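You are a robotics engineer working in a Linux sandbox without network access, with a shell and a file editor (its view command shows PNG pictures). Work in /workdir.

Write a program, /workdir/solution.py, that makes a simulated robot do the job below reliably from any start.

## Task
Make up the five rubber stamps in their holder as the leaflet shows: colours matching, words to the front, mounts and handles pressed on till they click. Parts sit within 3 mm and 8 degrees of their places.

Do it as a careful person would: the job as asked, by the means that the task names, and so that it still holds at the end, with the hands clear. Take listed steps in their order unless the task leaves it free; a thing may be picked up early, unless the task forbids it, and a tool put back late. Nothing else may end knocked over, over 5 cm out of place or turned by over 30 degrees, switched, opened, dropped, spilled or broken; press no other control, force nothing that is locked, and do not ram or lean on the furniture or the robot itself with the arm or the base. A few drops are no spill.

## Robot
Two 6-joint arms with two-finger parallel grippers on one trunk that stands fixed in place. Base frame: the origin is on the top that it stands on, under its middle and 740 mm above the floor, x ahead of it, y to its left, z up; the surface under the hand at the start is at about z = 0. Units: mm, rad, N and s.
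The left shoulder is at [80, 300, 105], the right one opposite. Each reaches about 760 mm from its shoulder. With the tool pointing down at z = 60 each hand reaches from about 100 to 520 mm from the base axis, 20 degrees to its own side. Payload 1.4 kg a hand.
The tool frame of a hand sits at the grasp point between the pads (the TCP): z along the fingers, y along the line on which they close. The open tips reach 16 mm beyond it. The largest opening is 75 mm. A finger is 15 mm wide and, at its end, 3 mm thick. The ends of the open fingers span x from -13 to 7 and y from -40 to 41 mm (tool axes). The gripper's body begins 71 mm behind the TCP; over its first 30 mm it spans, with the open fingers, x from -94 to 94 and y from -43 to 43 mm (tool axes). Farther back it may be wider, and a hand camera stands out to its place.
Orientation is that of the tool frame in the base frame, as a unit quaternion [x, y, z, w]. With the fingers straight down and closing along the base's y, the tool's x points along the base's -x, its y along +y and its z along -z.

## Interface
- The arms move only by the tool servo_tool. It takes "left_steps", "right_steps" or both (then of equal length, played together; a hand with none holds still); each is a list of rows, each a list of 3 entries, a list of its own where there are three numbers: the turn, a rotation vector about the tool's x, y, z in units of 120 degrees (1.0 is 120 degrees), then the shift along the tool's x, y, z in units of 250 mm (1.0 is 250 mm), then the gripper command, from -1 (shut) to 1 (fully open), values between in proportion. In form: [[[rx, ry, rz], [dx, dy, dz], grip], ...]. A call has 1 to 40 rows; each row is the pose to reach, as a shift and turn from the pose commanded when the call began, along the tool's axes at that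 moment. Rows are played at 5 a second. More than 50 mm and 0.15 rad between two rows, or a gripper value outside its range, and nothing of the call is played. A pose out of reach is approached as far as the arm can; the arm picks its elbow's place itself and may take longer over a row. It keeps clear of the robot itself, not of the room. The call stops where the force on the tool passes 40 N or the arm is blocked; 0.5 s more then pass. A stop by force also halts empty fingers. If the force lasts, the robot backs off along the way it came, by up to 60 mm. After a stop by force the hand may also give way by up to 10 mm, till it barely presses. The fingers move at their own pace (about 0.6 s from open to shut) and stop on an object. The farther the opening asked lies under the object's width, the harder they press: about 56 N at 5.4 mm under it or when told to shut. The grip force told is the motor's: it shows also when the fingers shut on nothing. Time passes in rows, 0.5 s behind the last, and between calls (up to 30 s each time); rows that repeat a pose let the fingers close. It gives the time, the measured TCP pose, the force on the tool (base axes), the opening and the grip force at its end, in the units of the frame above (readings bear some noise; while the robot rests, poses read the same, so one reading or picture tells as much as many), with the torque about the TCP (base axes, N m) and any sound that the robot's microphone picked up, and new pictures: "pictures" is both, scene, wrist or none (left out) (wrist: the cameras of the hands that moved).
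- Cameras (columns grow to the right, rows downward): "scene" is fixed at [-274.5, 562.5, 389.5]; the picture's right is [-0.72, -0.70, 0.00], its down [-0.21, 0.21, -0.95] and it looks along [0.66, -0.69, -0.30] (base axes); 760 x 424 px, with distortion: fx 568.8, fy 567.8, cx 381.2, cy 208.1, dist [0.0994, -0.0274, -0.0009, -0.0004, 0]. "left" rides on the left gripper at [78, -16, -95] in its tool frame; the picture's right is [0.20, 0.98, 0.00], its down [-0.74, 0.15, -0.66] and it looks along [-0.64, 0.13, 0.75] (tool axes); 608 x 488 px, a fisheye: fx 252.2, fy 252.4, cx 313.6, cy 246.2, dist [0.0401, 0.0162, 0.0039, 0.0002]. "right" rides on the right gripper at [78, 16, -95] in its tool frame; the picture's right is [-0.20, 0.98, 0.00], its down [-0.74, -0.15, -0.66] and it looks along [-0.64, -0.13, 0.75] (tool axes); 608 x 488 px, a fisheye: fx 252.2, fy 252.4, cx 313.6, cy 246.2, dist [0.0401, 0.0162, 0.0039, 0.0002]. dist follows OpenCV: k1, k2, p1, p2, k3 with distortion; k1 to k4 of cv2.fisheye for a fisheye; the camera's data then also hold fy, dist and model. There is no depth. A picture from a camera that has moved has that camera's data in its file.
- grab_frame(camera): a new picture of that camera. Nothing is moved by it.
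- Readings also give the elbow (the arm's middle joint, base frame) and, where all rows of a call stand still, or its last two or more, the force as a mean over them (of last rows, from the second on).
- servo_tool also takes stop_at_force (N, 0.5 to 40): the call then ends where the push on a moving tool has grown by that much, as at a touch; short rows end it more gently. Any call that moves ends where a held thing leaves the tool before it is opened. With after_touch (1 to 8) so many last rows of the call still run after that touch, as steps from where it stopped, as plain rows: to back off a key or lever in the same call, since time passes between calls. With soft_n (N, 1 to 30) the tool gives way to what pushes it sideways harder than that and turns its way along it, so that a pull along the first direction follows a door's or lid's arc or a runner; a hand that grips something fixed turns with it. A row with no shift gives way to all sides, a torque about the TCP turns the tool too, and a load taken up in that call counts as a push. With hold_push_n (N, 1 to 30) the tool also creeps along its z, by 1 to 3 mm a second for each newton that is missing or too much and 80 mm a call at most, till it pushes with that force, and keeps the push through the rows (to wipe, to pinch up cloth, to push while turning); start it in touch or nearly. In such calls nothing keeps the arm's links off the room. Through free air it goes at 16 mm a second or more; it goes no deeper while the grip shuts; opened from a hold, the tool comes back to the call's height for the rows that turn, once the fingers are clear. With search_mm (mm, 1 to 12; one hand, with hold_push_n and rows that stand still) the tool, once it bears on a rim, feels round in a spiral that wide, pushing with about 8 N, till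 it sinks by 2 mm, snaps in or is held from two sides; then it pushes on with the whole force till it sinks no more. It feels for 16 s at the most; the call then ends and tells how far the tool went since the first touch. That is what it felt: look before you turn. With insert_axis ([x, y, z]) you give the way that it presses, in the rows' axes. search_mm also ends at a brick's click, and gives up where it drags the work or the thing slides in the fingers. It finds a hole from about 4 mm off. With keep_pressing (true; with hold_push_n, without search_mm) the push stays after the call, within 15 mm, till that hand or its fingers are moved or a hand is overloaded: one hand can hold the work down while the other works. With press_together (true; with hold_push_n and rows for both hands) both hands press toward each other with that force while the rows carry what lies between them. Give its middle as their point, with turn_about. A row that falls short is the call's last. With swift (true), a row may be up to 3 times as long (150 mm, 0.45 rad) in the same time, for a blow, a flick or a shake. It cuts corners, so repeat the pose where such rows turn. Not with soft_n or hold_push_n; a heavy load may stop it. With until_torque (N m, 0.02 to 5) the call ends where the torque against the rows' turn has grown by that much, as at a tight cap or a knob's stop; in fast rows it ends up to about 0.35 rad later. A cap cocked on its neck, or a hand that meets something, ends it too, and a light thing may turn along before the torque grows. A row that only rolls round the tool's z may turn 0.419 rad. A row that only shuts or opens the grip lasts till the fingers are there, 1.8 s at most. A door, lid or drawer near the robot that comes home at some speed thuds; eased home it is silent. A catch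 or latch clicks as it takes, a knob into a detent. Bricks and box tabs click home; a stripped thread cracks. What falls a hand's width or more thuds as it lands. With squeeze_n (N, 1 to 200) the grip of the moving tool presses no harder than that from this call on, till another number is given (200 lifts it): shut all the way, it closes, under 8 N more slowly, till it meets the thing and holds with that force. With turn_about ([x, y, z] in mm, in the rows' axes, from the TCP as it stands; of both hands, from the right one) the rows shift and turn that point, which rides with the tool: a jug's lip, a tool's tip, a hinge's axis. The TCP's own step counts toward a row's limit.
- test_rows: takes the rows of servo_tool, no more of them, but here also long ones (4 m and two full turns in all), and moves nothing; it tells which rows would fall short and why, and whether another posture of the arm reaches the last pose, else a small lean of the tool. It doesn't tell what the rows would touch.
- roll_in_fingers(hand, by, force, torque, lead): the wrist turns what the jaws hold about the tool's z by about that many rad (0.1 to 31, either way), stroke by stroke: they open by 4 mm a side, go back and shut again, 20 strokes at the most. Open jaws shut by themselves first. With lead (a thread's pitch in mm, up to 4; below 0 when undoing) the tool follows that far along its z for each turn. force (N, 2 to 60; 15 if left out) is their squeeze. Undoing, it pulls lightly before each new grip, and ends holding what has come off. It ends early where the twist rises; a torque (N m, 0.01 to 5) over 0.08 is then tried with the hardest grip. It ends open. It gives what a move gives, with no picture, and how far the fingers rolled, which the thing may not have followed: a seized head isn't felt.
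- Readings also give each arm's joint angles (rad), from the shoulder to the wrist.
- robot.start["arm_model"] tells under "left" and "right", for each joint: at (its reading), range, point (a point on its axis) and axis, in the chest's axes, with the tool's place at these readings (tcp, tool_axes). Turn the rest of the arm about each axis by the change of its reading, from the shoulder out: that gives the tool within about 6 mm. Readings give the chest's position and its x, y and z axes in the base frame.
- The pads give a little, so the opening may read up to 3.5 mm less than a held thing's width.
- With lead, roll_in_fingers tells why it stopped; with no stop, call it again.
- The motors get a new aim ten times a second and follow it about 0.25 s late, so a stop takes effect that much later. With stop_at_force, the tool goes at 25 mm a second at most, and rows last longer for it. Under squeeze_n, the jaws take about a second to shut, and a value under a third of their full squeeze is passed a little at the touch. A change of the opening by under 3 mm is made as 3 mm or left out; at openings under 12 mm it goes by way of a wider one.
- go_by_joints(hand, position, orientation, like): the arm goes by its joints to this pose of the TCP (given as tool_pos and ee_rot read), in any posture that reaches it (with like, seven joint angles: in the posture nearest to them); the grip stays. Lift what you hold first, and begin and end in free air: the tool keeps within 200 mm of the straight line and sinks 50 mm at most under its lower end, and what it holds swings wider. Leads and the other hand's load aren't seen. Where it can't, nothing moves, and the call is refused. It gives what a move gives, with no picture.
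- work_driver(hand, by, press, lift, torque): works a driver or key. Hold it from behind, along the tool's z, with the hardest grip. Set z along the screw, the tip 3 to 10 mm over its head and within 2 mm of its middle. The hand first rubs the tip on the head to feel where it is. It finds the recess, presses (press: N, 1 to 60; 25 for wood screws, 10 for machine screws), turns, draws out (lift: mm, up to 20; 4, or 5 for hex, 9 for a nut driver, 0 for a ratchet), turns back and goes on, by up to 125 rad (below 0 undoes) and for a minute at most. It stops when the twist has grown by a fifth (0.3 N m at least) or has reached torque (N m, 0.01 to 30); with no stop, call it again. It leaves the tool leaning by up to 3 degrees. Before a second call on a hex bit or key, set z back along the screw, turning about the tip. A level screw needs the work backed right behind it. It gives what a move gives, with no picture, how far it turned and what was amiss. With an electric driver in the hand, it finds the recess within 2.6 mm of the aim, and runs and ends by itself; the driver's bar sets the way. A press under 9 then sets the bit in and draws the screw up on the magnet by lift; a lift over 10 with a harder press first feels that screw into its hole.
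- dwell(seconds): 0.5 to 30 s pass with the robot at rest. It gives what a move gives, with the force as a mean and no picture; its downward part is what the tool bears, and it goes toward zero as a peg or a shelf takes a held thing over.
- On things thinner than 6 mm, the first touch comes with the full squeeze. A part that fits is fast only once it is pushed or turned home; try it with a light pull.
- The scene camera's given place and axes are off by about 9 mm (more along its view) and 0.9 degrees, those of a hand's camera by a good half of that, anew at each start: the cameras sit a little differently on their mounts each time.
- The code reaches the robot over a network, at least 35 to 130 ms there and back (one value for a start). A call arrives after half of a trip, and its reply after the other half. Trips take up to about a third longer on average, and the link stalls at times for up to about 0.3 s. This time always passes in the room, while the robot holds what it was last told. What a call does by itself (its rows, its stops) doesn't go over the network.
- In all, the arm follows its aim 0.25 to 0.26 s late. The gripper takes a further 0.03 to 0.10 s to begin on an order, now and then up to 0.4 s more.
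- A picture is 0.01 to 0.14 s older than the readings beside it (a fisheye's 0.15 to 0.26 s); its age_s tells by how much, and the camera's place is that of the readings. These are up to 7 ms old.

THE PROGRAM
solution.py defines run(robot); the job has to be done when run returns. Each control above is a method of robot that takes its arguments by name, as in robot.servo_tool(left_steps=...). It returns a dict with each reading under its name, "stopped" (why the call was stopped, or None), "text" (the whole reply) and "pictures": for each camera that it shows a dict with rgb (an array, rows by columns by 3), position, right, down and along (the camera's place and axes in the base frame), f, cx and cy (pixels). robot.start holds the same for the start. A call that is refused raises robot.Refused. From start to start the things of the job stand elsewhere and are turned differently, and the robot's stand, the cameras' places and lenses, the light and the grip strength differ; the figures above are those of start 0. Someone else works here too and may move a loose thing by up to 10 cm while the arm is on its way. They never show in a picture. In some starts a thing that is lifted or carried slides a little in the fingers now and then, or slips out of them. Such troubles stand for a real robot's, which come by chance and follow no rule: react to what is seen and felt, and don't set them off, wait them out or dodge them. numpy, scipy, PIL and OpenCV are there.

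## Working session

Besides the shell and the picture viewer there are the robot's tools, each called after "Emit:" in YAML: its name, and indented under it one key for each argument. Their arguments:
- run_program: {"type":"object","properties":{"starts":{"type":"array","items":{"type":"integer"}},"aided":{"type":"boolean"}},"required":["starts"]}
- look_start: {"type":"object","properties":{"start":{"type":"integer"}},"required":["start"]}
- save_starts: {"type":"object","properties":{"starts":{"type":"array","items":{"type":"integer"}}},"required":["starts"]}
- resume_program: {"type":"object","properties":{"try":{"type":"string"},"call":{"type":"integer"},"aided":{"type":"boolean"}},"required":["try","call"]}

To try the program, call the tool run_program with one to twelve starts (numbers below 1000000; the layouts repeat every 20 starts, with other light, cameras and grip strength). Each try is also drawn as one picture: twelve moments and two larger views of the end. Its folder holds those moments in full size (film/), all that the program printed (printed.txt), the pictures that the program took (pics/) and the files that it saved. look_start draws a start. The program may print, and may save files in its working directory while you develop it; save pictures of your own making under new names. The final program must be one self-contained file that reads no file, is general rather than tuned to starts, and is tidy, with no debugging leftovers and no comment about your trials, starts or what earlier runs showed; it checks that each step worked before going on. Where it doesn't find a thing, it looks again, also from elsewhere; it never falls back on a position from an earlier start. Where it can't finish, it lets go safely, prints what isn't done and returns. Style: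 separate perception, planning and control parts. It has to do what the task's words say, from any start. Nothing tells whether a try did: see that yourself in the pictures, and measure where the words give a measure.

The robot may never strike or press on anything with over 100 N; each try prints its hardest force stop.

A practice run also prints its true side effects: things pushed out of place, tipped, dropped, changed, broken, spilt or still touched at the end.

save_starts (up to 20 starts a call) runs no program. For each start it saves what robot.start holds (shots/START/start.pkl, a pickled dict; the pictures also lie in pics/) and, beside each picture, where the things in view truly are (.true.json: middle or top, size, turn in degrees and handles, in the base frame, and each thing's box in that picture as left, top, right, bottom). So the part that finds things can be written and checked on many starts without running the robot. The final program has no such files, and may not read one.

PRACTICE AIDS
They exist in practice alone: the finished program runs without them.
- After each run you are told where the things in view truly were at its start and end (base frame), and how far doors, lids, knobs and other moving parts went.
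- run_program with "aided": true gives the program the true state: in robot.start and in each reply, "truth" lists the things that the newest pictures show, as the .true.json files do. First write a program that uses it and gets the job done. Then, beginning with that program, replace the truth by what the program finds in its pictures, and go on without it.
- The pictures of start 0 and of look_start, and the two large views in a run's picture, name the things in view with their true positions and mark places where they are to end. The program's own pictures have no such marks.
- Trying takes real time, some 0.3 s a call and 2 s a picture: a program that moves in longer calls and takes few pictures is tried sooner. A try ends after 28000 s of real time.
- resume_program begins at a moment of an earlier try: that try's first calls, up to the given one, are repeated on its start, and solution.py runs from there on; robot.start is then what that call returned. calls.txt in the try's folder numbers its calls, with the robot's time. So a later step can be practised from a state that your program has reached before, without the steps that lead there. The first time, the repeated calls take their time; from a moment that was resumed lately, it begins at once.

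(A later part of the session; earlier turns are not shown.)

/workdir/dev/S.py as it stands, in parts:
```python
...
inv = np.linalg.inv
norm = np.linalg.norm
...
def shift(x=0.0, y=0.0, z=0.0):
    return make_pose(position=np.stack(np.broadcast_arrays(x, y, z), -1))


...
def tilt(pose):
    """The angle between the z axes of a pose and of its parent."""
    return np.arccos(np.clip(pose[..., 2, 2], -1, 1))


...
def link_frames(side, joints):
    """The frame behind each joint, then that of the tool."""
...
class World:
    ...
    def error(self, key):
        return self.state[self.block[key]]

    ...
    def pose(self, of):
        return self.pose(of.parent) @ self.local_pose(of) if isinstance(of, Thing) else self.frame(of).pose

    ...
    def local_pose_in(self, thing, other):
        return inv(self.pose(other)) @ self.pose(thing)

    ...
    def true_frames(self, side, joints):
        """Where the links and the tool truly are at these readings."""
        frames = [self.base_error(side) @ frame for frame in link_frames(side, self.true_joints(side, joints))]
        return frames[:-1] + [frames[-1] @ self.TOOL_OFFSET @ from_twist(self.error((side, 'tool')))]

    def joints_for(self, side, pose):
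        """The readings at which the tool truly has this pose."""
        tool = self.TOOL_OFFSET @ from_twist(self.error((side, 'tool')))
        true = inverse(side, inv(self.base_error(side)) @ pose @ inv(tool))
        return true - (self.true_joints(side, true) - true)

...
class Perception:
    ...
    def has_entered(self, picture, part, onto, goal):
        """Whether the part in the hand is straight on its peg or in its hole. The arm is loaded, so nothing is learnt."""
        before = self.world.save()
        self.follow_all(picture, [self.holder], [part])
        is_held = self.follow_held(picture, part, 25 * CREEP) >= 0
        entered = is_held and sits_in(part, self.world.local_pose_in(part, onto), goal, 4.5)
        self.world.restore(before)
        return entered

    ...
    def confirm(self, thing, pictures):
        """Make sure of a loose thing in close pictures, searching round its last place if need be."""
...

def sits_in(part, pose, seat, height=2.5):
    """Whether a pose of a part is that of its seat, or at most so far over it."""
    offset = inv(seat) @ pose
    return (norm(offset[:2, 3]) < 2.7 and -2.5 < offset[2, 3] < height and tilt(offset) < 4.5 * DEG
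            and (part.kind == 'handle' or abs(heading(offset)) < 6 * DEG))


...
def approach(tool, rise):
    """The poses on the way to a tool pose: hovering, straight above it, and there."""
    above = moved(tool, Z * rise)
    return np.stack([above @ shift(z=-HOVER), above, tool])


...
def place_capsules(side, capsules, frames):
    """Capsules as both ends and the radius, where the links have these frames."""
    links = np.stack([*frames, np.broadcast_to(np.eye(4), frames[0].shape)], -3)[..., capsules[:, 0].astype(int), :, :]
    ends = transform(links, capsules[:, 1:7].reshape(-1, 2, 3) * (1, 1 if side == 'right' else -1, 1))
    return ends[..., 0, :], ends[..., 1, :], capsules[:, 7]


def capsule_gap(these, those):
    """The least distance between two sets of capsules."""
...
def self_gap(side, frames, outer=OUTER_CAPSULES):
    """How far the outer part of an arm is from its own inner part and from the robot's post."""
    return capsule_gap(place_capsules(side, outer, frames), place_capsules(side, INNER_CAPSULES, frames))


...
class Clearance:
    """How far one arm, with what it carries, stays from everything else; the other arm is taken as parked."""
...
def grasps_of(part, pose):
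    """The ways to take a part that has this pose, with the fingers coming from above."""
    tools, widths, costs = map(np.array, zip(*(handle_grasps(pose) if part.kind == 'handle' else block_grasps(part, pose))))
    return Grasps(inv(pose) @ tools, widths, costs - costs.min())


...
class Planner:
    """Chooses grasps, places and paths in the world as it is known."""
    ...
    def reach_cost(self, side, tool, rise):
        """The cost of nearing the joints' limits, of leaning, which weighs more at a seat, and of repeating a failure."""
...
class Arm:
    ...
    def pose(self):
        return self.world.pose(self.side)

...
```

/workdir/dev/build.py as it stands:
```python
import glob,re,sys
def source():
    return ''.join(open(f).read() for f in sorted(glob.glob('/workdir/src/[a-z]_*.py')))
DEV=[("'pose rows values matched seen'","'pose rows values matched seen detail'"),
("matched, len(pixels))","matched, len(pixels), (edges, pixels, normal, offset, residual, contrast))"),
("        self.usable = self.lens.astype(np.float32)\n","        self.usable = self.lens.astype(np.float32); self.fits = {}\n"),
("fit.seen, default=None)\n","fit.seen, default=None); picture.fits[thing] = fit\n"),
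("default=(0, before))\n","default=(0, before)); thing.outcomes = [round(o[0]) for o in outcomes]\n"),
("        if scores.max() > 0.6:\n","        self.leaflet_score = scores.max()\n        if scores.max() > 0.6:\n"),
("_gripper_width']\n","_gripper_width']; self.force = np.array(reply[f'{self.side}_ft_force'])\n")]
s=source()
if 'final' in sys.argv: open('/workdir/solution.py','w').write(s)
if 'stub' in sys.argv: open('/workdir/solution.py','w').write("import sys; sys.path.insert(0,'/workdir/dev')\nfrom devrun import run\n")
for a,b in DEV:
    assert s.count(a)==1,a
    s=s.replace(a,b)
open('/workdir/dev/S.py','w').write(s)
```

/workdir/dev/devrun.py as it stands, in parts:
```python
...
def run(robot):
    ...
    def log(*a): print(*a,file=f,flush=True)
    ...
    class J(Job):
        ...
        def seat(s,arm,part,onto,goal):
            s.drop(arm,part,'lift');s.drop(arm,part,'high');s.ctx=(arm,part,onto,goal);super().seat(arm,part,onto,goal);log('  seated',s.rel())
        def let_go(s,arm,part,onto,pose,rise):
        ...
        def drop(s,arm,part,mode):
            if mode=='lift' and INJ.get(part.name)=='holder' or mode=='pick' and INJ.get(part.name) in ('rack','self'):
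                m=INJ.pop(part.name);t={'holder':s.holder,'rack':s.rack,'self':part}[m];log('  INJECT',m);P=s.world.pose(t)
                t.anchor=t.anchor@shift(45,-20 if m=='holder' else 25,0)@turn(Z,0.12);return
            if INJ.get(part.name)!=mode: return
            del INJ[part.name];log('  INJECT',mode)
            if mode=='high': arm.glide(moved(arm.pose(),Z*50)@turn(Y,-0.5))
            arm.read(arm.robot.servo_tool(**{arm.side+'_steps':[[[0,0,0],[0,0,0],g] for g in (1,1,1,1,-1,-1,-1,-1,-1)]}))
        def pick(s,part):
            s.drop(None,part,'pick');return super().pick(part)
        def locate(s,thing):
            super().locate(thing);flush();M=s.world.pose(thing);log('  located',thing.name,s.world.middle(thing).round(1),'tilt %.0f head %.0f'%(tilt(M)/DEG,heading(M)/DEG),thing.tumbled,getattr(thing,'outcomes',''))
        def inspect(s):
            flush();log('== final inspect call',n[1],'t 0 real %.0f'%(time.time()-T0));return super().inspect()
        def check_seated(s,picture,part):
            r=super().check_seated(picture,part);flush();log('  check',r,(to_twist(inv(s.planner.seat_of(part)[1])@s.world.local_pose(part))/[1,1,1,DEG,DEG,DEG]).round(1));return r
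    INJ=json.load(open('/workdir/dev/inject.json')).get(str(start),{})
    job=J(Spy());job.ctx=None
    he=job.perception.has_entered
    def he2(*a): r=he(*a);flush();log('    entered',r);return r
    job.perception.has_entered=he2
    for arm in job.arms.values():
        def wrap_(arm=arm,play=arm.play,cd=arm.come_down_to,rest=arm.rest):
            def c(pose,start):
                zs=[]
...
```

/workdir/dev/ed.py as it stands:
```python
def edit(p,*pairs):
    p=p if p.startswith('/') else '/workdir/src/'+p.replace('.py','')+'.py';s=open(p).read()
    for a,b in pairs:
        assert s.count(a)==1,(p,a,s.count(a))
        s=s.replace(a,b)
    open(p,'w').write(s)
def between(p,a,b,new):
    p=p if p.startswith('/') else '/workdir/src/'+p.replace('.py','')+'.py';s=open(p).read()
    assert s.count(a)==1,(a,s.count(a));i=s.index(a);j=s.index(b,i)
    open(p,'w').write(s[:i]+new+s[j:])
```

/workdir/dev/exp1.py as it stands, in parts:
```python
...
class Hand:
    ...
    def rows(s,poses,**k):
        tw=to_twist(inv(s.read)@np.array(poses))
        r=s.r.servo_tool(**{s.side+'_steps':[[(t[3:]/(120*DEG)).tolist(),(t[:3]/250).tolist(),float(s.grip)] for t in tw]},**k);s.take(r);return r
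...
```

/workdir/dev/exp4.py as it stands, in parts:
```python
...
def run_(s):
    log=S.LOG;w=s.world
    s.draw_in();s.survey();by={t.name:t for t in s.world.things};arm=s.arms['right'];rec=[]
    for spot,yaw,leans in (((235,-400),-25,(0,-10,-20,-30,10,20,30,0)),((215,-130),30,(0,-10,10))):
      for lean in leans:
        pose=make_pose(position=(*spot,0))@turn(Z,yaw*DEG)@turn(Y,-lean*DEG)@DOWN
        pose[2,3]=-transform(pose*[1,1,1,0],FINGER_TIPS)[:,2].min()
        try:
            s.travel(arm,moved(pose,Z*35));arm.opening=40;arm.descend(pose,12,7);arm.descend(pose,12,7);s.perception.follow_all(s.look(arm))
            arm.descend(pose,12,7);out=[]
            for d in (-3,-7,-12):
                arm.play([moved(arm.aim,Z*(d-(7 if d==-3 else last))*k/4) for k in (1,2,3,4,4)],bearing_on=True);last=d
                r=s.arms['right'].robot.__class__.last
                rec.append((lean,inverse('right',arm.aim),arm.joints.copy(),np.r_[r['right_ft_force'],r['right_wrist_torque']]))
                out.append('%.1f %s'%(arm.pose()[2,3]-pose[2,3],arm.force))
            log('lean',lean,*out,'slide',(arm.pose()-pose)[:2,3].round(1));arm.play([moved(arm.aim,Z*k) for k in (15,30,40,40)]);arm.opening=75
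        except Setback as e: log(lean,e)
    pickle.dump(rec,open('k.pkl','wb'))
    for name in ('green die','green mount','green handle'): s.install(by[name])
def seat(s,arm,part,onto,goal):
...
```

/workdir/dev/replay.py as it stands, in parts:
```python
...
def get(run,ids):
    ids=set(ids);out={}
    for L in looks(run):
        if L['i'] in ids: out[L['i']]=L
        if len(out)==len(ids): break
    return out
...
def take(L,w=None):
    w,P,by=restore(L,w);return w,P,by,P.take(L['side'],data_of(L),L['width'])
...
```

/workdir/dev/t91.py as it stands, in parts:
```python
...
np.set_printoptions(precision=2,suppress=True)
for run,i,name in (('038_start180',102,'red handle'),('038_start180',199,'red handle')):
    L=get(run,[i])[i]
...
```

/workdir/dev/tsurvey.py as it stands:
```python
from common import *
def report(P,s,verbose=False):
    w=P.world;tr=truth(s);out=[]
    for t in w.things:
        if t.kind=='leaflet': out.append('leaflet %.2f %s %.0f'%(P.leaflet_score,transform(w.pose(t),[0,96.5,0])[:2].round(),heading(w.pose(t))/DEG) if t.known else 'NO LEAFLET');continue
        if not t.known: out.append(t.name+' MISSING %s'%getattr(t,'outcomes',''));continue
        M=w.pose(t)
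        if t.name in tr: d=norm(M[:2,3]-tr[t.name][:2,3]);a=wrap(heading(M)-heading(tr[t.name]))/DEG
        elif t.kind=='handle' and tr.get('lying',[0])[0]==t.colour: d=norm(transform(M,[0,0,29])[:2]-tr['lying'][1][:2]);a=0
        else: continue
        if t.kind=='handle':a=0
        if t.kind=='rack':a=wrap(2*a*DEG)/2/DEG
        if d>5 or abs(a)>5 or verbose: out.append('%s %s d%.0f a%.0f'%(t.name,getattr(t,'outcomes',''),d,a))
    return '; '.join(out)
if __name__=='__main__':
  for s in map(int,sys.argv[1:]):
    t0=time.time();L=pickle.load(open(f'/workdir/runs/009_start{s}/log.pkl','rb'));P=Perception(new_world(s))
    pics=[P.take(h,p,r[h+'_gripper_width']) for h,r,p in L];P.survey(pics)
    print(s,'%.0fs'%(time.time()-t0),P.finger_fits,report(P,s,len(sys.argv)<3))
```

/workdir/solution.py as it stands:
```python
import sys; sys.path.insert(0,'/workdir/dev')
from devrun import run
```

View /workdir/pics/m.png

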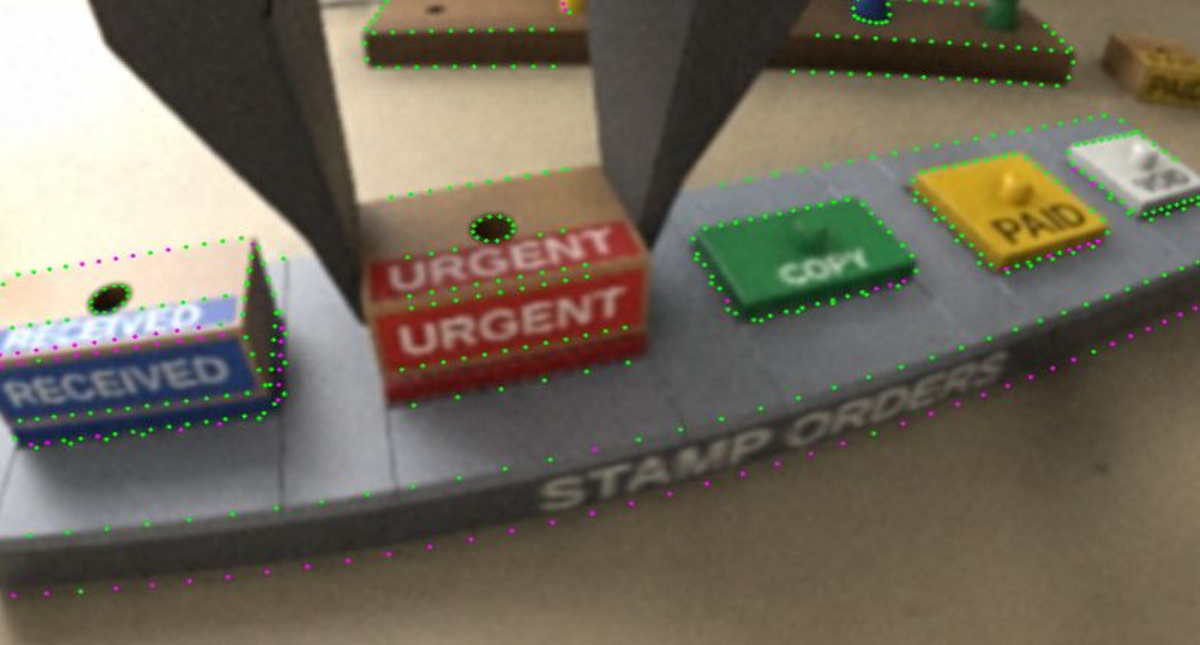

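```bash
cd /workdir; python - <<'E'
import sys; sys.path.insert(0,'dev')
from ed import *
edit('f_perception',
("""        entered = is_held and sits_in(part, self.world.local_pose_in(part, onto), goal, 4.5)
""","""        # A mount that missed its peg would stand on it, so its height tells more than its place.
        aside = 4.5 if part.kind == 'mount' else 2.7
        entered = is_held and sits_in(part, self.world.local_pose_in(part, onto), goal, aside, 4.5)
"""),
('''def sits_in(part, pose, seat, height=2.5):
    """Whether a pose of a part is that of its seat, or at most so far over it."""
    offset = inv(seat) @ pose
    return (norm(offset[:2, 3]) < 2.7 and''','''def sits_in(part, pose, seat, aside=2.7, height=2.5):
    """Whether a pose of a part is that of its seat, or at most so far beside and over it."""
    offset = inv(seat) @ pose
    return (norm(offset[:2, 3]) < aside and'''))
edit('/workdir/dev/devrun.py',("""            s.drop(arm,part,'lift');s.drop(arm,part,'high');s.ctx""","""            if INJ.get(part.name,'').startswith('miss'):
                m=INJ.pop(part.name);log('  INJECT',m);goal=goal@shift(5.5,0,0)
                if m=='miss2': INJ[part.name]='miss'
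            s.drop(arm,part,'lift');s.drop(arm,part,'high');s.ctx"""))
import json
json.dump({'240':{'red handle':'miss2'},'199':{'green handle':'miss2'},'187':{'green handle':'miss','blue handle':'miss'},'194':{'red handle':'miss2'},'197':{'red handle':'miss2'}},open('dev/inject.json','w'))
E
grep -n "sits_in" src/*.py | cut -c1-150; python dev/build.py stub
```

```text
src/f_perception.py:171:        entered = is_held and sits_in(part, self.world.local_pose_in(part, onto), goal, aside, 4.5)
src/f_perception.py:178:        if seen[part] <= 0 or not sits_in(part, self.world.local_pose(part), seat) or self.lettering(picture, part) < -0.2:
src/f_perception.py:577:def sits_in(part, pose, seat, aside=2.7, height=2.5):
src/g_planning.py:241:        return onto.known and part.known and sits_in(part, self.world.local_pose_in(part, onto), seat)
```

Emit:
run_program:
  starts: [240,199,187,194,197,161,162,168]

```text
start 240: the program ran to its end; ended at 1244 s after 757 calls; force stops 0; side effects: none; picture: runs/040_start240/film.png
truly, at the start (base frame, mm): stamp holder middle [271.0, -198.0, 10.0], turned -79.0 degrees; blue stamp die middle [309.0, 81.0, 8.0], turned -158.0 degrees; red stamp die middle [294.0, 266.0, 8.0], turned -77.0 degrees; green stamp die middle [417.0, 156.0, 8.0], turned 70.0 degrees; yellow stamp die middle [530.0, 87.0, 8.0], turned 134.0 degrees; white stamp die middle [166.0, 36.0, 8.0], turned 140.0 degrees; received stamp mount middle [480.0, -498.0, 9.0], turned -151.0 degrees; blue stamp handle middle [434.0, -303.0, 35.0], turned -98.0 degrees; urgent stamp mount middle [452.0, -612.0, 9.0], turned -113.0 degrees; red stamp handle middle [458.0, -19.0, 11.0], turned 113.0 degrees; copy stamp mount middle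 [334.0, -483.0, 9.0], turned 118.0 degrees; green stamp handle middle [425.0, -364.0, 35.0], turned -98.0 degrees; paid stamp mount middle [396.0, -439.0, 9.0], turned -102.0 degrees; yellow stamp handle middle [450.0, -180.0, 35.0], turned -98.0 degrees; void stamp mount middle [216.0, -471.0, 9.0], turned -68.0 degrees; white stamp handle middle [442.0, -241.0, 35.0], turned -98.0 degrees
truly, at the end (base frame, mm): stamp holder middle [271.0, -198.0, 10.0], turned -79.0 degrees; blue stamp die middle [247.0, -73.0, 24.0], turned -79.0 degrees; red stamp die middle [261.0, -147.0, 24.0], turned -78.0 degrees; green stamp die middle [275.0, -213.0, 24.0], turned -79.0 degrees; yellow stamp die middle [287.0, -275.0, 24.0], turned -79.0 degrees; white stamp die middle [298.0, -333.0, 24.0], turned -79.0 degrees; received stamp mount middle [247.0, -73.0, 35.0], turned -79.0 degrees; blue stamp handle middle [247.0, -73.0, 63.0], turned -3.0 degrees; urgent stamp mount middle [261.0, -147.0, 35.0], turned -78.0 degrees; red stamp handle middle [261.0, -147.0, 63.0], turned 171.0 degrees; copy stamp mount middle [275.0, -213.0, 35.0], turned -80.0 degrees; green stamp handle middle [275.0, -213.0, 63.0], turned 41.0 degrees; paid stamp mount middle [287.0, -275.0, 35.0], turned -79.0 degrees; yellow stamp handle middle [287.0, -275.0, 63.0], turned -124.0 degrees; void stamp mount middle [298.0, -333.0, 35.0], turned -79.0 degrees; white stamp handle middle [298.0, -333.0, 63.0], turned 26.0 degrees
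All five stamps are made up.
real 931 calls 757 looks 122

start 199: the program ran to its end; ended at 1305 s after 773 calls; force stops 0; side effects: none; picture: runs/040_start199/film.png
truly, at the start (base frame, mm): stamp holder middle [211.0, -170.0, 10.0], turned 141.0 degrees; blue stamp die middle [158.0, 143.0, 8.0], turned 14.0 degrees; red stamp die middle [339.0, 3.0, 8.0], turned -56.0 degrees; green stamp die middle [428.0, -60.0, 8.0], turned -130.0 degrees; yellow stamp die middle [240.0, 166.0, 8.0], turned 30.0 degrees; white stamp die middle [88.0, 72.0, 8.0], turned -90.0 degrees; received stamp mount middle [608.0, -154.0, 9.0], turned -153.0 degrees; blue stamp handle middle [359.0, -115.0, 35.0], turned -40.0 degrees; urgent stamp mount middle [601.0, -314.0, 9.0], turned -27.0 degrees; red stamp handle middle [216.0, 4.0, 35.0], turned -40.0 degrees; copy stamp mount middle [366.0, -343.0, 9.0], turned 86.0 degrees; green stamp handle middle [523.0, -118.0, 11.0], turned 24.0 degrees; paid stamp mount middle [507.0, -240.0, 9.0], turned -33.0 degrees; yellow stamp handle middle [264.0, -36.0, 35.0], turned -40.0 degrees; void stamp mount middle [513.0, -355.0, 9.0], turned 179.0 degrees; white stamp handle middle [311.0, -75.0, 35.0], turned -40.0 degrees
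truly, at the end (base frame, mm): stamp holder middle [211.0, -170.0, 10.0], turned 141.0 degrees; blue stamp die middle [309.0, -250.0, 24.0], turned 141.0 degrees; red stamp die middle [252.0, -203.0, 24.0], turned 141.0 degrees; green stamp die middle [199.0, -159.0, 24.0], turned 141.0 degrees; yellow stamp die middle [149.0, -120.0, 24.0], turned 141.0 degrees; white stamp die middle [105.0, -83.0, 24.0], turned 141.0 degrees; received stamp mount middle [309.0, -250.0, 35.0], turned 141.0 degrees; blue stamp handle middle [309.0, -250.0, 63.0], turned -69.0 degrees; urgent stamp mount middle [252.0, -203.0, 35.0], turned 141.0 degrees; red stamp handle middle [252.0, -203.0, 63.0], turned -99.0 degrees; copy stamp mount middle [199.0, -159.0, 35.0], turned 141.0 degrees; green stamp handle middle [199.0, -159.0, 63.0], turned -94.0 degrees; paid stamp mount middle [149.0, -120.0, 35.0], turned 141.0 degrees; yellow stamp handle middle [149.0, -120.0, 63.0], turned -69.0 degrees; void stamp mount middle [105.0, -83.0, 35.0], turned 141.0 degrees; white stamp handle middle [105.0, -83.0, 63.0], turned 22.0 degrees
All five stamps are made up.
real 1012 calls 773 looks 125

start 187: the program ran to its end; ended at 1447 s after 851 calls; force stops 0; side effects: none; picture: runs/040_start187/film.png
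truly, at the start (base frame, mm): stamp holder middle [286.0, -249.0, 10.0], turned -95.0 degrees; blue stamp die middle [185.0, -91.0, 8.0], turned 41.0 degrees; red stamp die middle [404.0, 32.0, 8.0], turned -14.0 degrees; green stamp die middle [516.0, 142.0, 8.0], turned -132.0 degrees; yellow stamp die middle [497.0, 4.0, 8.0], turned -93.0 degrees; white stamp die middle [325.0, 221.0, 8.0], turned 72.0 degrees; received stamp mount middle [422.0, -554.0, 9.0], turned -82.0 degrees; blue stamp handle middle [451.0, -260.0, 35.0], turned -83.0 degrees; urgent stamp mount middle [297.0, -663.0, 9.0], turned -124.0 degrees; red stamp handle middle [428.0, -75.0, 35.0], turned -83.0 degrees; copy stamp mount middle [337.0, -478.0, 9.0], turned -87.0 degrees; green stamp handle middle [402.0, -404.0, 11.0], turned -9.0 degrees; paid stamp mount middle [464.0, -462.0, 9.0], turned -95.0 degrees; yellow stamp handle middle [436.0, -137.0, 35.0], turned -83.0 degrees; void stamp mount middle [204.0, -527.0, 9.0], turned -51.0 degrees; white stamp handle middle [444.0, -198.0, 35.0], turned -83.0 degrees
truly, at the end (base frame, mm): stamp holder middle [286.0, -249.0, 10.0], turned -95.0 degrees; blue stamp die middle [298.0, -122.0, 24.0], turned -95.0 degrees; red stamp die middle [291.0, -196.0, 24.0], turned -95.0 degrees; green stamp die middle [285.0, -265.0, 24.0], turned -95.0 degrees; yellow stamp die middle [280.0, -328.0, 24.0], turned -95.0 degrees; white stamp die middle [274.0, -387.0, 24.0], turned -95.0 degrees; received stamp mount middle [298.0, -122.0, 35.0], turned -95.0 degrees; blue stamp handle middle [298.0, -122.0, 63.0], turned -79.0 degrees; urgent stamp mount middle [291.0, -196.0, 35.0], turned -95.0 degrees; red stamp handle middle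 [291.0, -196.0, 63.0], turned 40.0 degrees; copy stamp mount middle [285.0, -265.0, 35.0], turned -95.0 degrees; green stamp handle middle [285.0, -265.0, 63.0], turned -120.0 degrees; paid stamp mount middle [280.0, -328.0, 35.0], turned -95.0 degrees; yellow stamp handle middle [280.0, -328.0, 63.0], turned -95.0 degrees; void stamp mount middle [274.0, -387.0, 35.0], turned -95.0 degrees; white stamp handle middle [274.0, -387.0, 63.0], turned -125.0 degrees
blue handle: it does not go in
All five stamps are made up.
real 1026 calls 851 looks 131

start 194: the program ran to its end; ended at 1840 s after 1021 calls; force stops 0; side effects: none; picture: runs/040_start194/film.png
truly, at the start (base frame, mm): stamp holder middle [324.0, -185.0, 10.0], turned -89.0 degrees; blue stamp die middle [348.0, 87.0, 8.0], turned 28.0 degrees; red stamp die middle [399.0, 166.0, 8.0], turned -102.0 degrees; green stamp die middle [480.0, -308.0, 8.0], turned -65.0 degrees; yellow stamp die middle [254.0, 191.0, 8.0], turned -119.0 degrees; white stamp die middle [241.0, -217.0, 8.0], turned 15.0 degrees; received stamp mount middle [533.0, -472.0, 9.0], turned -114.0 degrees; blue stamp handle middle [407.0, -304.0, 35.0], turned -92.0 degrees; urgent stamp mount middle [422.0, -627.0, 9.0], turned -72.0 degrees; red stamp handle middle [461.0, -10.0, 11.0], turned 101.0 degrees; copy stamp mount middle [225.0, -471.0, 9.0], turned -114.0 degrees; green stamp handle middle [406.0, -366.0, 35.0], turned -92.0 degrees; paid stamp mount middle [369.0, -461.0, 9.0], turned -66.0 degrees; yellow stamp handle middle [411.0, -180.0, 35.0], turned -92.0 degrees; void stamp mount middle [440.0, -468.0, 9.0], turned -89.0 degrees; white stamp handle middle [409.0, -242.0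, 35.0], turned -92.0 degrees
truly, at the end (base frame, mm): stamp holder middle [324.0, -185.0, 10.0], turned -89.0 degrees; blue stamp die middle [321.0, -59.0, 24.0], turned -89.0 degrees; red stamp die middle [323.0, -133.0, 24.0], turned -89.0 degrees; green stamp die middle [324.0, -201.0, 24.0], turned -89.0 degrees; yellow stamp die middle [325.0, -264.0, 24.0], turned -89.0 degrees; white stamp die middle [326.0, -322.0, 24.0], turned -89.0 degrees; received stamp mount middle [321.0, -59.0, 35.0], turned -90.0 degrees; blue stamp handle middle [321.0, -59.0, 63.0], turned -90.0 degrees; urgent stamp mount middle [323.0, -133.0, 35.0], turned -89.0 degrees; red stamp handle middle [323.0, -133.0, 63.0], turned 174.0 degrees; copy stamp mount middle [324.0, -201.0, 35.0], turned -89.0 degrees; green stamp handle middle [324.0, -201.0, 63.0], turned -119.0 degrees; paid stamp mount middle [325.0, -264.0, 35.0], turned -88.0 degrees; yellow stamp handle middle [325.0, -264.0, 63.0], turned -44.0 degrees; void stamp mount middle [326.0, -322.0, 35.0], turned -89.0 degrees; white stamp handle middle [326.0, -322.0, 63.0], turned 120.0 degrees
yellow die: the fingers did not close on it as they should
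red handle: it does not go in
red handle: it does not go in
red handle: it does not go in
All five stamps are made up.
real 1178 calls 1021 looks 163

start 197: the program ran to its end; ended at 1540 s after 915 calls; force stops 0; side effects: none; picture: runs/040_start197/film.png
truly, at the start (base frame, mm): stamp holder middle [325.0, -244.0, 10.0], turned -86.0 degrees; blue stamp die middle [214.0, -140.0, 8.0], turned 86.0 degrees; red stamp die middle [226.0, 34.0, 8.0], turned -172.0 degrees; green stamp die middle [536.0, 36.0, 8.0], turned 64.0 degrees; yellow stamp die middle [328.0, 158.0, 8.0], turned 163.0 degrees; white stamp die middle [483.0, -102.0, 8.0], turned 90.0 degrees; received stamp mount middle [459.0, -494.0, 9.0], turned 158.0 degrees; blue stamp handle middle [414.0, -331.0, 35.0], turned -92.0 degrees; urgent stamp mount middle [539.0, -491.0, 9.0], turned 35.0 degrees; red stamp handle middle [447.0, 10.0, 11.0], turned 23.0 degrees; copy stamp mount middle [242.0, -496.0, 9.0], turned -35.0 degrees; green stamp handle middle [412.0, -393.0, 35.0], turned -92.0 degrees; paid stamp mount middle [329.0, -532.0, 9.0], turned -99.0 degrees; yellow stamp handle middle [418.0, -207.0, 35.0], turned -92.0 degrees; void stamp mount middle [369.0, -620.0, 9.0], turned -122.0 degrees; white stamp handle middle [416.0, -269.0, 35.0], turned -92.0 degrees
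truly, at the end (base frame, mm): stamp holder middle [325.0, -244.0, 10.0], turned -86.0 degrees; blue stamp die middle [317.0, -117.0, 24.0], turned -86.0 degrees; red stamp die middle [322.0, -191.0, 24.0], turned -86.0 degrees; green stamp die middle [326.0, -260.0, 24.0], turned -86.0 degrees; yellow stamp die middle [330.0, -323.0, 24.0], turned -86.0 degrees; white stamp die middle [334.0, -381.0, 24.0], turned -86.0 degrees; received stamp mount middle [317.0, -117.0, 35.0], turned -86.0 degrees; blue stamp handle middle [317.0, -117.0, 63.0], turned -116.0 degrees; urgent stamp mount middle [322.0, -191.0, 35.0], turned -86.0 degrees; red stamp handle middle [322.0, -191.0, 63.0], turned -82.0 degrees; copy stamp mount middle [326.0, -260.0, 35.0], turned -87.0 degrees; green stamp handle middle [326.0, -260.0, 63.0], turned 138.0 degrees; paid stamp mount middle [330.0, -323.0, 35.0], turned -86.0 degrees; yellow stamp handle middle [330.0, -323.0, 63.0], turned 109.0 degrees; void stamp mount middle [334.0, -381.0, 35.0], turned -87.0 degrees; white stamp handle middle [334.0, -381.0, 63.0], turned 108.0 degrees
red handle: it does not go in
red handle: it does not go in
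All five stamps are made up.
real 1077 calls 915 looks 139

start 161: the program ran to its end; ended at 1501 s after 895 calls; force stops 0; side effects: none; picture: runs/040_start161/film.png
truly, at the start (base frame, mm): stamp holder middle [278.0, -125.0, 10.0], turned -44.0 degrees; blue stamp die middle [71.0, 161.0, 8.0], turned 164.0 degrees; red stamp die middle [153.0, -158.0, 8.0], turned 45.0 degrees; green stamp die middle [360.0, 64.0, 8.0], turned 122.0 degrees; yellow stamp die middle [185.0, 75.0, 8.0], turned 139.0 degrees; white stamp die middle [291.0, 213.0, 8.0], turned 5.0 degrees; received stamp mount middle [587.0, -197.0, 9.0], turned -53.0 degrees; blue stamp handle middle [406.0, -77.0, 35.0], turned -46.0 degrees; urgent stamp mount middle [657.0, -321.0, 9.0], turned -63.0 degrees; red stamp handle middle [277.0, 57.0, 35.0], turned -46.0 degrees; copy stamp mount middle [479.0, -391.0, 9.0], turned -16.0 degrees; green stamp handle middle [449.0, -121.0, 35.0], turned -46.0 degrees; paid stamp mount middle [475.0, -253.0, 9.0], turned -111.0 degrees; yellow stamp handle middle [320.0, 12.0, 35.0], turned -46.0 degrees; void stamp mount middle [532.0, -500.0, 9.0], turned -29.0 degrees; white stamp handle middle [363.0, -32.0, 35.0], turned -46.0 degrees
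truly, at the end (base frame, mm): stamp holder middle [278.0, -125.0, 10.0], turned -44.0 degrees; blue stamp die middle [71.0, 161.0, 8.0], turned 164.0 degrees; red stamp die middle [240.0, -88.0, 24.0], turned -44.0 degrees; green stamp die middle [290.0, -136.0, 24.0], turned -44.0 degrees; yellow stamp die middle [336.0, -180.0, 24.0], turned -44.0 degrees; white stamp die middle [377.0, -220.0, 24.0], turned -44.0 degrees; received stamp mount middle [587.0, -197.0, 9.0], turned -53.0 degrees; blue stamp handle middle [406.0, -77.0, 35.0], turned -46.0 degrees; urgent stamp mount middle [240.0, -88.0, 35.0], turned -45.0 degrees; red stamp handle middle [240.0, -88.0, 63.0], turned 106.0 degrees; copy stamp mount middle [290.0, -136.0, 35.0], turned -44.0 degrees; green stamp handle middle [290.0, -136.0, 63.0], turned 166.0 degrees; paid stamp mount middle [336.0, -180.0, 35.0], turned -44.0 degrees; yellow stamp handle middle [336.0, -180.0, 63.0], turned -74.0 degrees; void stamp mount middle [377.0, -220.0, 35.0], turned -44.0 degrees; white stamp handle middle [377.0, -220.0, 63.0], turned 106.0 degrees
blue die: the arm does not get there
blue die: no hand can take it
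blue die: no hand can take it
blue die: no hand can take it
green die: it has moved
blue die: no hand can take it
blue die: no hand can take it
blue die: no hand can take it
blue die: no hand can take it
blue die: no hand can take it
blue die: no hand can take it
blue die: no hand can take it
blue die: no hand can take it
blue die: no hand can take it
blue die: no hand can take it
blue die: no hand can take it
blue die: no hand can take it
Not done: blue die, blue mount, blue handle
real 1064 calls 895 looks 169

start 162: the program ran to its end; ended at 1201 s after 728 calls; force stops 0; side effects: none; picture: runs/040_start162/film.png
truly, at the start (base frame, mm): stamp holder middle [304.0, -193.0, 10.0], turned -39.0 degrees; blue stamp die middle [225.0, 124.0, 8.0], turned -110.0 degrees; red stamp die middle [136.0, 116.0, 8.0], turned 122.0 degrees; green stamp die middle [228.0, 17.0, 8.0], turned 54.0 degrees; yellow stamp die middle [251.0, 239.0, 8.0], turned -32.0 degrees; white stamp die middle [365.0, 38.0, 8.0], turned -87.0 degrees; received stamp mount middle [581.0, -193.0, 9.0], turned -45.0 degrees; blue stamp handle middle [414.0, -145.0, 35.0], turned -50.0 degrees; urgent stamp mount middle [595.0, -303.0, 9.0], turned 46.0 degrees; red stamp handle middle [294.0, -3.0, 35.0], turned -50.0 degrees; copy stamp mount middle [413.0, -413.0, 9.0], turned -62.0 degrees; green stamp handle middle [454.0, -193.0, 35.0], turned -50.0 degrees; paid stamp mount middle [538.0, -268.0, 9.0], turned -55.0 degrees; yellow stamp handle middle [334.0, -51.0, 35.0], turned -50.0 degrees; void stamp mount middle [543.0, -448.0, 9.0], turned -46.0 degrees; white stamp handle middle [374.0, -98.0, 35.0], turned -50.0 degrees
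truly, at the end (base frame, mm): stamp holder middle [304.0, -193.0, 10.0], turned -39.0 degrees; blue stamp die middle [206.0, -114.0, 24.0], turned -39.0 degrees; red stamp die middle [264.0, -159.0, 24.0], turned -39.0 degrees; green stamp die middle [317.0, -203.0, 24.0], turned -39.0 degrees; yellow stamp die middle [367.0, -243.0, 24.0], turned -39.0 degrees; white stamp die middle [411.0, -280.0, 24.0], turned -39.0 degrees; received stamp mount middle [206.0, -114.0, 35.0], turned -39.0 degrees; blue stamp handle middle [206.0, -114.0, 63.0], turned -159.0 degrees; urgent stamp mount middle [264.0, -159.0, 35.0], turned -38.0 degrees; red stamp handle middle [264.0, -159.0, 63.0], turned -38.0 degrees; copy stamp mount middle [317.0, -203.0, 35.0], turned -39.0 degrees; green stamp handle middle [317.0, -203.0, 63.0], turned 125.0 degrees; paid stamp mount middle [367.0, -243.0, 35.0], turned -39.0 degrees; yellow stamp handle middle [367.0, -243.0, 63.0], turned -84.0 degrees; void stamp mount middle [411.0, -280.0, 35.0], turned -40.0 degrees; white stamp handle middle [411.0, -280.0, 63.0], turned -40.0 degrees
All five stamps are made up.
real 905 calls 728 looks 118

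start 168: the program ran to its end; ended at 1465 s after 842 calls; force stops 0; side effects: none; picture: runs/040_start168/film.png
truly, at the start (base frame, mm): stamp holder middle [313.0, -199.0, 10.0], turned -90.0 degrees; blue stamp die middle [198.0, -47.0, 8.0], turned 48.0 degrees; red stamp die middle [476.0, 103.0, 8.0], turned -69.0 degrees; green stamp die middle [189.0, -210.0, 8.0], turned 125.0 degrees; yellow stamp die middle [273.0, 101.0, 8.0], turned 129.0 degrees; white stamp die middle [426.0, 213.0, 8.0], turned 116.0 degrees; received stamp mount middle [529.0, -459.0, 9.0], turned -125.0 degrees; blue stamp handle middle [409.0, -340.0, 35.0], turned -95.0 degrees; urgent stamp mount middle [401.0, -573.0, 9.0], turned -82.0 degrees; red stamp handle middle [426.0, -155.0, 35.0], turned -95.0 degrees; copy stamp mount middle [244.0, -513.0, 9.0], turned -69.0 degrees; green stamp handle middle [403.0, -402.0, 35.0], turned -95.0 degrees; paid stamp mount middle [441.0, -475.0, 9.0], turned -56.0 degrees; yellow stamp handle middle [421.0, -217.0, 35.0], turned -95.0 degrees; void stamp mount middle [307.0, -551.0, 9.0], turned -84.0 degrees; white stamp handle middle [415.0, -278.0, 35.0], turned -95.0 degrees
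truly, at the end (base frame, mm): stamp holder middle [313.0, -199.0, 10.0], turned -90.0 degrees; blue stamp die middle [311.0, -71.0, 24.0], turned -90.0 degrees; red stamp die middle [313.0, -146.0, 24.0], turned -89.0 degrees; green stamp die middle [312.0, -214.0, 24.0], turned -90.0 degrees; yellow stamp die middle [314.0, -278.0, 24.0], turned -90.0 degrees; white stamp die middle [314.0, -336.0, 24.0], turned -90.0 degrees; received stamp mount middle [311.0, -71.0, 35.0], turned -90.0 degrees; blue stamp handle middle [311.0, -71.0, 63.0], turned -91.0 degrees; urgent stamp mount middle [313.0, -146.0, 35.0], turned -90.0 degrees; copy stamp mount middle [312.0, -214.0, 35.0], turned -89.0 degrees; green stamp handle middle [312.0, -214.0, 63.0], turned -89.0 degrees; paid stamp mount middle [314.0, -278.0, 35.0], turned -89.0 degrees; yellow stamp handle middle [314.0, -278.0, 63.0], turned -104.0 degrees; void stamp mount middle [314.0, -336.0, 35.0], turned -90.0 degrees; white stamp handle middle [314.0, -336.0, 63.0], turned -119.0 degrees; handle block middle [414.0, -278.0, 8.0], turned -95.0 degrees
red die: it does not go in
All five stamps are made up.
real 994 calls 842 looks 129
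```

```bash
cd /workdir; echo '{}' > dev/inject.json
grep -n "== blue die" -A9 runs/040_start161/log.txt | cut -c1-260 | head -24; for r in runs/0[23]*_start{1,21,41,61,81,101,121,141}; do [ -f $r/log.txt ] && echo $r $(grep -A6 "== blue die" $r/log.txt | grep -E "grip (left|right)|SETBACK" | head -2); done 2>/dev/null; cat src/c_kinematics.py | sed -n 1,45p
```

```text
3:== blue die call 65 t 0 real 469
4-  look 18 l view<look_closely H:58/67 db:44/44 R:33/34 dy:36/36 dw:29/29 hr:27/30
5-  located blue die [ 70.8 163.    5.5] tilt 0 head 164 False [128, 128, 127, 129]
6-  look 19 r pick db:30/56 R:39/40 L:7/13 dy:33/49 dw:18/24 hr:48/54
7-  grip right [ 67. 151.  24.] lean 14 w 56.0 hold [ 0.  11.8 23.6] room 0.68
8-   call 85 servo_tool None ["right hand out of reach, approached as far as the arm can: row 3 (row 3: the arm would meet the robot's body; "]
9-  down 4.0>4.0 3.5>3.5
10-  look 20 r grip db:35/56 R:30/34 L:2/12 dy:53/55 dw:18/21 hr:31/38
11-  !! SETBACK blue die the arm does not get there
12:== blue die call 89 t 150 real 488
13-  !! SETBACK blue die no hand can take it
14:== blue die call 89 t 150 real 491
15-  look 21 l view<look_closely H:64/70 db:42/44 R:27/33 dy:36/36 dw:28/29 hr:33/36
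16-  located blue die [ 70.4 163.4   5.5] tilt 0 head 164 False [128, 128, 127, 129]
17-  !! SETBACK blue die no hand can take it
18:== blue die call 95 t 0 real 498
19-survey leaflet 2.36 [546.  72.] -45; blue mount [178, 178, 177, 179] d7 a0; red mount [186, 182, 187, 186] d7 a0; green mount [290, 286, 287, 289] d6 a0; yellow mount [272, 274, 268, 272] d7 a-1; white mount [246, 243, 244, 243] d8 a2; blue handle  d5 a0; g
20-  look 36 r view<look_closely db:54/56 R:20/23 L:13/16 dy:50/54 dw:28/29 hr:13/16
21-  located blue die [ 70.  163.3   5.5] tilt 0 head 164 False [128, 128, 127, 129]
22-  !! SETBACK blue die no hand can take it
23-== red die call 145 t 0 real 547
24-  look 37 r view<look_closely H:135/159 dr:42/42 R:46/58 hy:34/37
25-  located red die [ 155.4 -155.     5.5] tilt 0 head 46 False [230, 226, 230, 231]
26-  look 38 r pick H:93/112 dr:37/42 R:61/68 L:9/13 hr:41/50 hy:43/52 hw:24/37
runs/033_start121 grip right [ 67. 152. 24.] lean 14 w 56.0 hold [-0. 11.8 23.6] room 0.67 grip right [ 215. -223. 22.] lean 0 w 56.0 hold [ 0. 0. 22.3] room 0.53
# ======================================================================================
# Kinematics
# ======================================================================================

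SIDES = ('left', 'right')
ARM_BASE = {'left': np.array([60.0, 300, 105]), 'right': np.array([60.0, -300, 105])}
JOINT_AXES = (Z, Y, Y, Y, -X, -Z)
JOINT_ZEROS = np.array([0, 0, 90, 90, 90, 0]) * DEG
LINKS = np.array([(0, 0, 0), (20, 0, 0), (0, 0, 264), (245, 0, 60), (0, 0, -74), (0, 0, 0)], float)
JOINT_LOW = np.array([-2.58, -1.535, 0.035, -1.535, 0.035, -2.059])
JOINT_HIGH = np.array([2.58, 2.059, 3.054, 1.535, 3.106, 2.059])
JOINT_STIFFNESS = np.array([80.0, 80, 80, 11, 10, 10])
LINK_WEIGHTS = np.array([13.7, 9.8, 4.4, 3.9, 6.9])
LINK_CENTRES = ((0, 0, 132), (120, 0, 50), (10, 0, -50), (0, 0, -10), (-10, 0, -70))
FLANGE_TO_TOOL = shift(-44, 0, -166.3) @ DOWN
MAX_OPENING = 75.0


def link_frames(side, joints):
    """The frame behind each joint, then that of the tool."""
    frames, frame = [], shift(*ARM_BASE[side])
    for i, (link, axis) in enumerate(zip(LINKS, JOINT_AXES)):
        frame = frame @ shift(*link) @ turn(axis, joints[..., i] - JOINT_ZEROS[i])
        frames.append(frame)
    return frames + [frame @ FLANGE_TO_TOOL]


def forward(side, joints):
    return link_frames(side, joints)[-1]


def inverse(side, pose):
    """Joint angles for tool poses, elbow up; NaN where the arm is too short."""
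    flange = pose @ inv(FLANGE_TO_TOOL)
    x, y, z = np.moveaxis(flange[..., :3, 3] - ARM_BASE[side], -1, 0)
    bearing = np.arctan2(y, x)
    wrist = turn(Z, -bearing) @ flange
    pitch = np.arctan2(wrist[..., 0, 2], wrist[..., 2, 2])
    sideways = -np.arcsin(np.clip(wrist[..., 1, 2], -1, 1))
    roll = np.arctan2(wrist[..., 1, 0], wrist[..., 1, 1])
    out = np.hypot(x, y) - LINKS[1, 0] - LINKS[4, 2] * np.sin(pitch)
    up = z - LINKS[4, 2] * np.cos(pitch)
    upper, fore, span = norm(LINKS[2]), norm(LINKS[3]), np.hypot(out, up)
    with np.errstate(invalid='ignore'):
        rise = np.arctan2(up, out) + np.arccos((upper ** 2 + span ** 2 - fore ** 2) / (2 * upper * span))
```

```bash
cd /workdir/dev; export OMP_NUM_THREADS=1; grep "call 85" ../runs/040_start161/log.txt | cut -c250-600; cat > t93.py <<'E'
from replay import *
np.set_printoptions(precision=1,suppress=True,linewidth=200)
run,i,name=sys.argv[1],int(sys.argv[2]),sys.argv[3]
L=get(run,[i])[i]
w,P,by,pic=take(L);part=by[name];print(P.confirm(part,[pic]))
pl=Planner(w);pose=w.pose(part);g=grasps_of(part,pose);tools=pose@g.hold
def pairs(side,frames,outer=OUTER_CAPSULES):
    A=place_capsules(side,outer,frames);B=place_capsules(side,INNER_CAPSULES,frames)
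    G=np.array([[capsule_gap(tuple(a[...,[i],:] if a.ndim>1 else a[[i]] for a in A),tuple(b[...,[k],:] if b.ndim>1 else b[[k]] for b in B)) for k in range(len(B[2]))] for i in range(len(A[2]))])
    return np.unravel_index(G.argmin(),G.shape)
for side in SIDES:
    print(side,'base err',w.error((side,'base'))[:3])
    rc=pl.reach_cost(side,tools,PICK_RISE);ok=np.flatnonzero(np.isfinite(rc));cl=Clearance(w,side,[part]);rows=[]
    for k in ok:
        J=w.joints_for(side,approach(tools[k],PICK_RISE))
        read=self_gap(side,link_frames(side,J));true=self_gap(side,w.true_frames(side,J));t,o,h=cl.at(J,np.minimum([75,g.width[k]+14,g.width[k]+14],75))
        oa=capsule_gap(place_capsules(side,OUTER_CAPSULES,w.true_frames(side,J)),cl.other_arm)
        rows.append((-min(read.min()-7,true.min()-4,oa.min()-7,t.min()),k,read.min(),true.min(),oa.min(),t.min(),h.min(),J[2],rc[k]+g.cost[k]))
    for r in sorted(rows,key=lambda r:r[0])[:9]:
        k=r[1];print('  w %.0f lean %.0f'%(g.width[k],tilt(tools[k]@DOWN)/DEG),g.hold[k][:3,3],'read %.0f true %.0f other %.0f things %.0f h %.0f'%r[2:7],'cost %.0f'%r[8],r[7],pairs(side,link_frames(side,r[7])))
E
timeout 570 python t93.py 040_start161 21 "blue die" | sed 's/np.int64//g'
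```

```text
True
left base err [-17.5   0.8   1.9]
  w 56 lean 20 [ 0.  12.9 22.1] read 4 true 5 other 191 things 74 h 6 cost 3 [-1.6  0.1  2.2  1.2  1.5  0.2] ((9), (3))
  w 56 lean 20 [ 0.  12.9 25.4] read 4 true 7 other 190 things 76 h 9 cost 33 [-1.6  0.1  2.2  1.2  1.5  0.2] ((9), (3))
  w 56 lean 20 [ 0.  12.9 23.8] read 4 true 6 other 190 things 75 h 8 cost 3 [-1.6  0.1  2.2  1.2  1.5  0.2] ((9), (3))
  w 56 lean 10 [ 0.  11.  24.9] read 1 true 6 other 214 things 82 h 9 cost 32 [-1.5 -0.1  2.3  1.1  1.5  0.3] ((4), (6))
  w 56 lean 10 [ 0.  11.  23.3] read 1 true 6 other 215 things 81 h 8 cost 2 [-1.5 -0.   2.3  1.1  1.5  0.3] ((4), (6))
  w 56 lean 20 [ 0.   8.3 22.1] read 0 true 4 other 195 things 73 h 6 cost 2 [-1.6  0.1  2.3  1.2  1.5  0.2] ((9), (3))
  w 56 lean 20 [ 0.   8.3 25.4] read 0 true 7 other 194 things 75 h 9 cost 32 [-1.6  0.1  2.3  1.2  1.5  0.2] ((9), (3))
  w 56 lean 20 [ 0.   8.3 23.8] read 0 true 6 other 195 things 74 h 8 cost 2 [-1.6  0.1  2.3  1.2  1.5  0.2] ((9), (3))
  w 26 lean 30 [-25.1   0.   25.3] read -0 true -0 other 330 things 8 h 9 cost 41 [-0.8  0.2  2.2  1.2  1.9 -0.5] ((6), (3))
right base err [19.9  2.4 -1.4]
  w 56 lean 14 [ 0.  11.8 25.2] read 12 true 7 other 18 things 79 h 9 cost 32 [1.6 0.7 1.3 0.9 1.7 0.3] ((7), (4))
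  w 56 lean 14 [ 0.  11.8 23.6] read 12 true 7 other 18 things 79 h 8 cost 2 [1.6 0.7 1.3 0.9 1.7 0.3] ((7), (4))
  w 56 lean 22 [ 0.   4.1 25.4] read 8 true 5 other 22 things 80 h 9 cost 31 [1.6 0.6 1.5 0.7 1.7 0.3] ((7), (4))
  w 56 lean 22 [ 0.   4.1 23.8] read 8 true 5 other 22 things 79 h 8 cost 1 [1.6 0.6 1.5 0.7 1.7 0.3] ((7), (4))
  w 56 lean 30 [ 1.7 14.3 25.3] read 9 true 4 other 33 things 79 h 9 cost 46 [1.7 0.5 1.6 0.5 1.9 0.7] ((10), (4))
  w 56 lean 22 [ 0.   4.1 22.1] read 8 true 4 other 22 things 78 h 6 cost 1 [1.6 0.6 1.5 0.6 1.7 0.3] ((7), (4))
  w 56 lean 14 [ 0.   7.2 25.2] read 9 true 4 other 13 things 81 h 9 cost 31 [1.6 0.7 1.2 0.9 1.7 0.3] ((7), (4))
  w 56 lean 37 [ 2.  10.8 24.9] read 8 true 4 other 40 things 79 h 9 cost 46 [1.7 0.4 1.8 0.4 2.  0.7] ((10), (4))
  w 56 lean 30 [ 1.7 14.3 23.7] read 9 true 4 other 33 things 79 h 7 cost 16 [1.7 0.5 1.6 0.5 1.9 0.7] ((10), (4))
```

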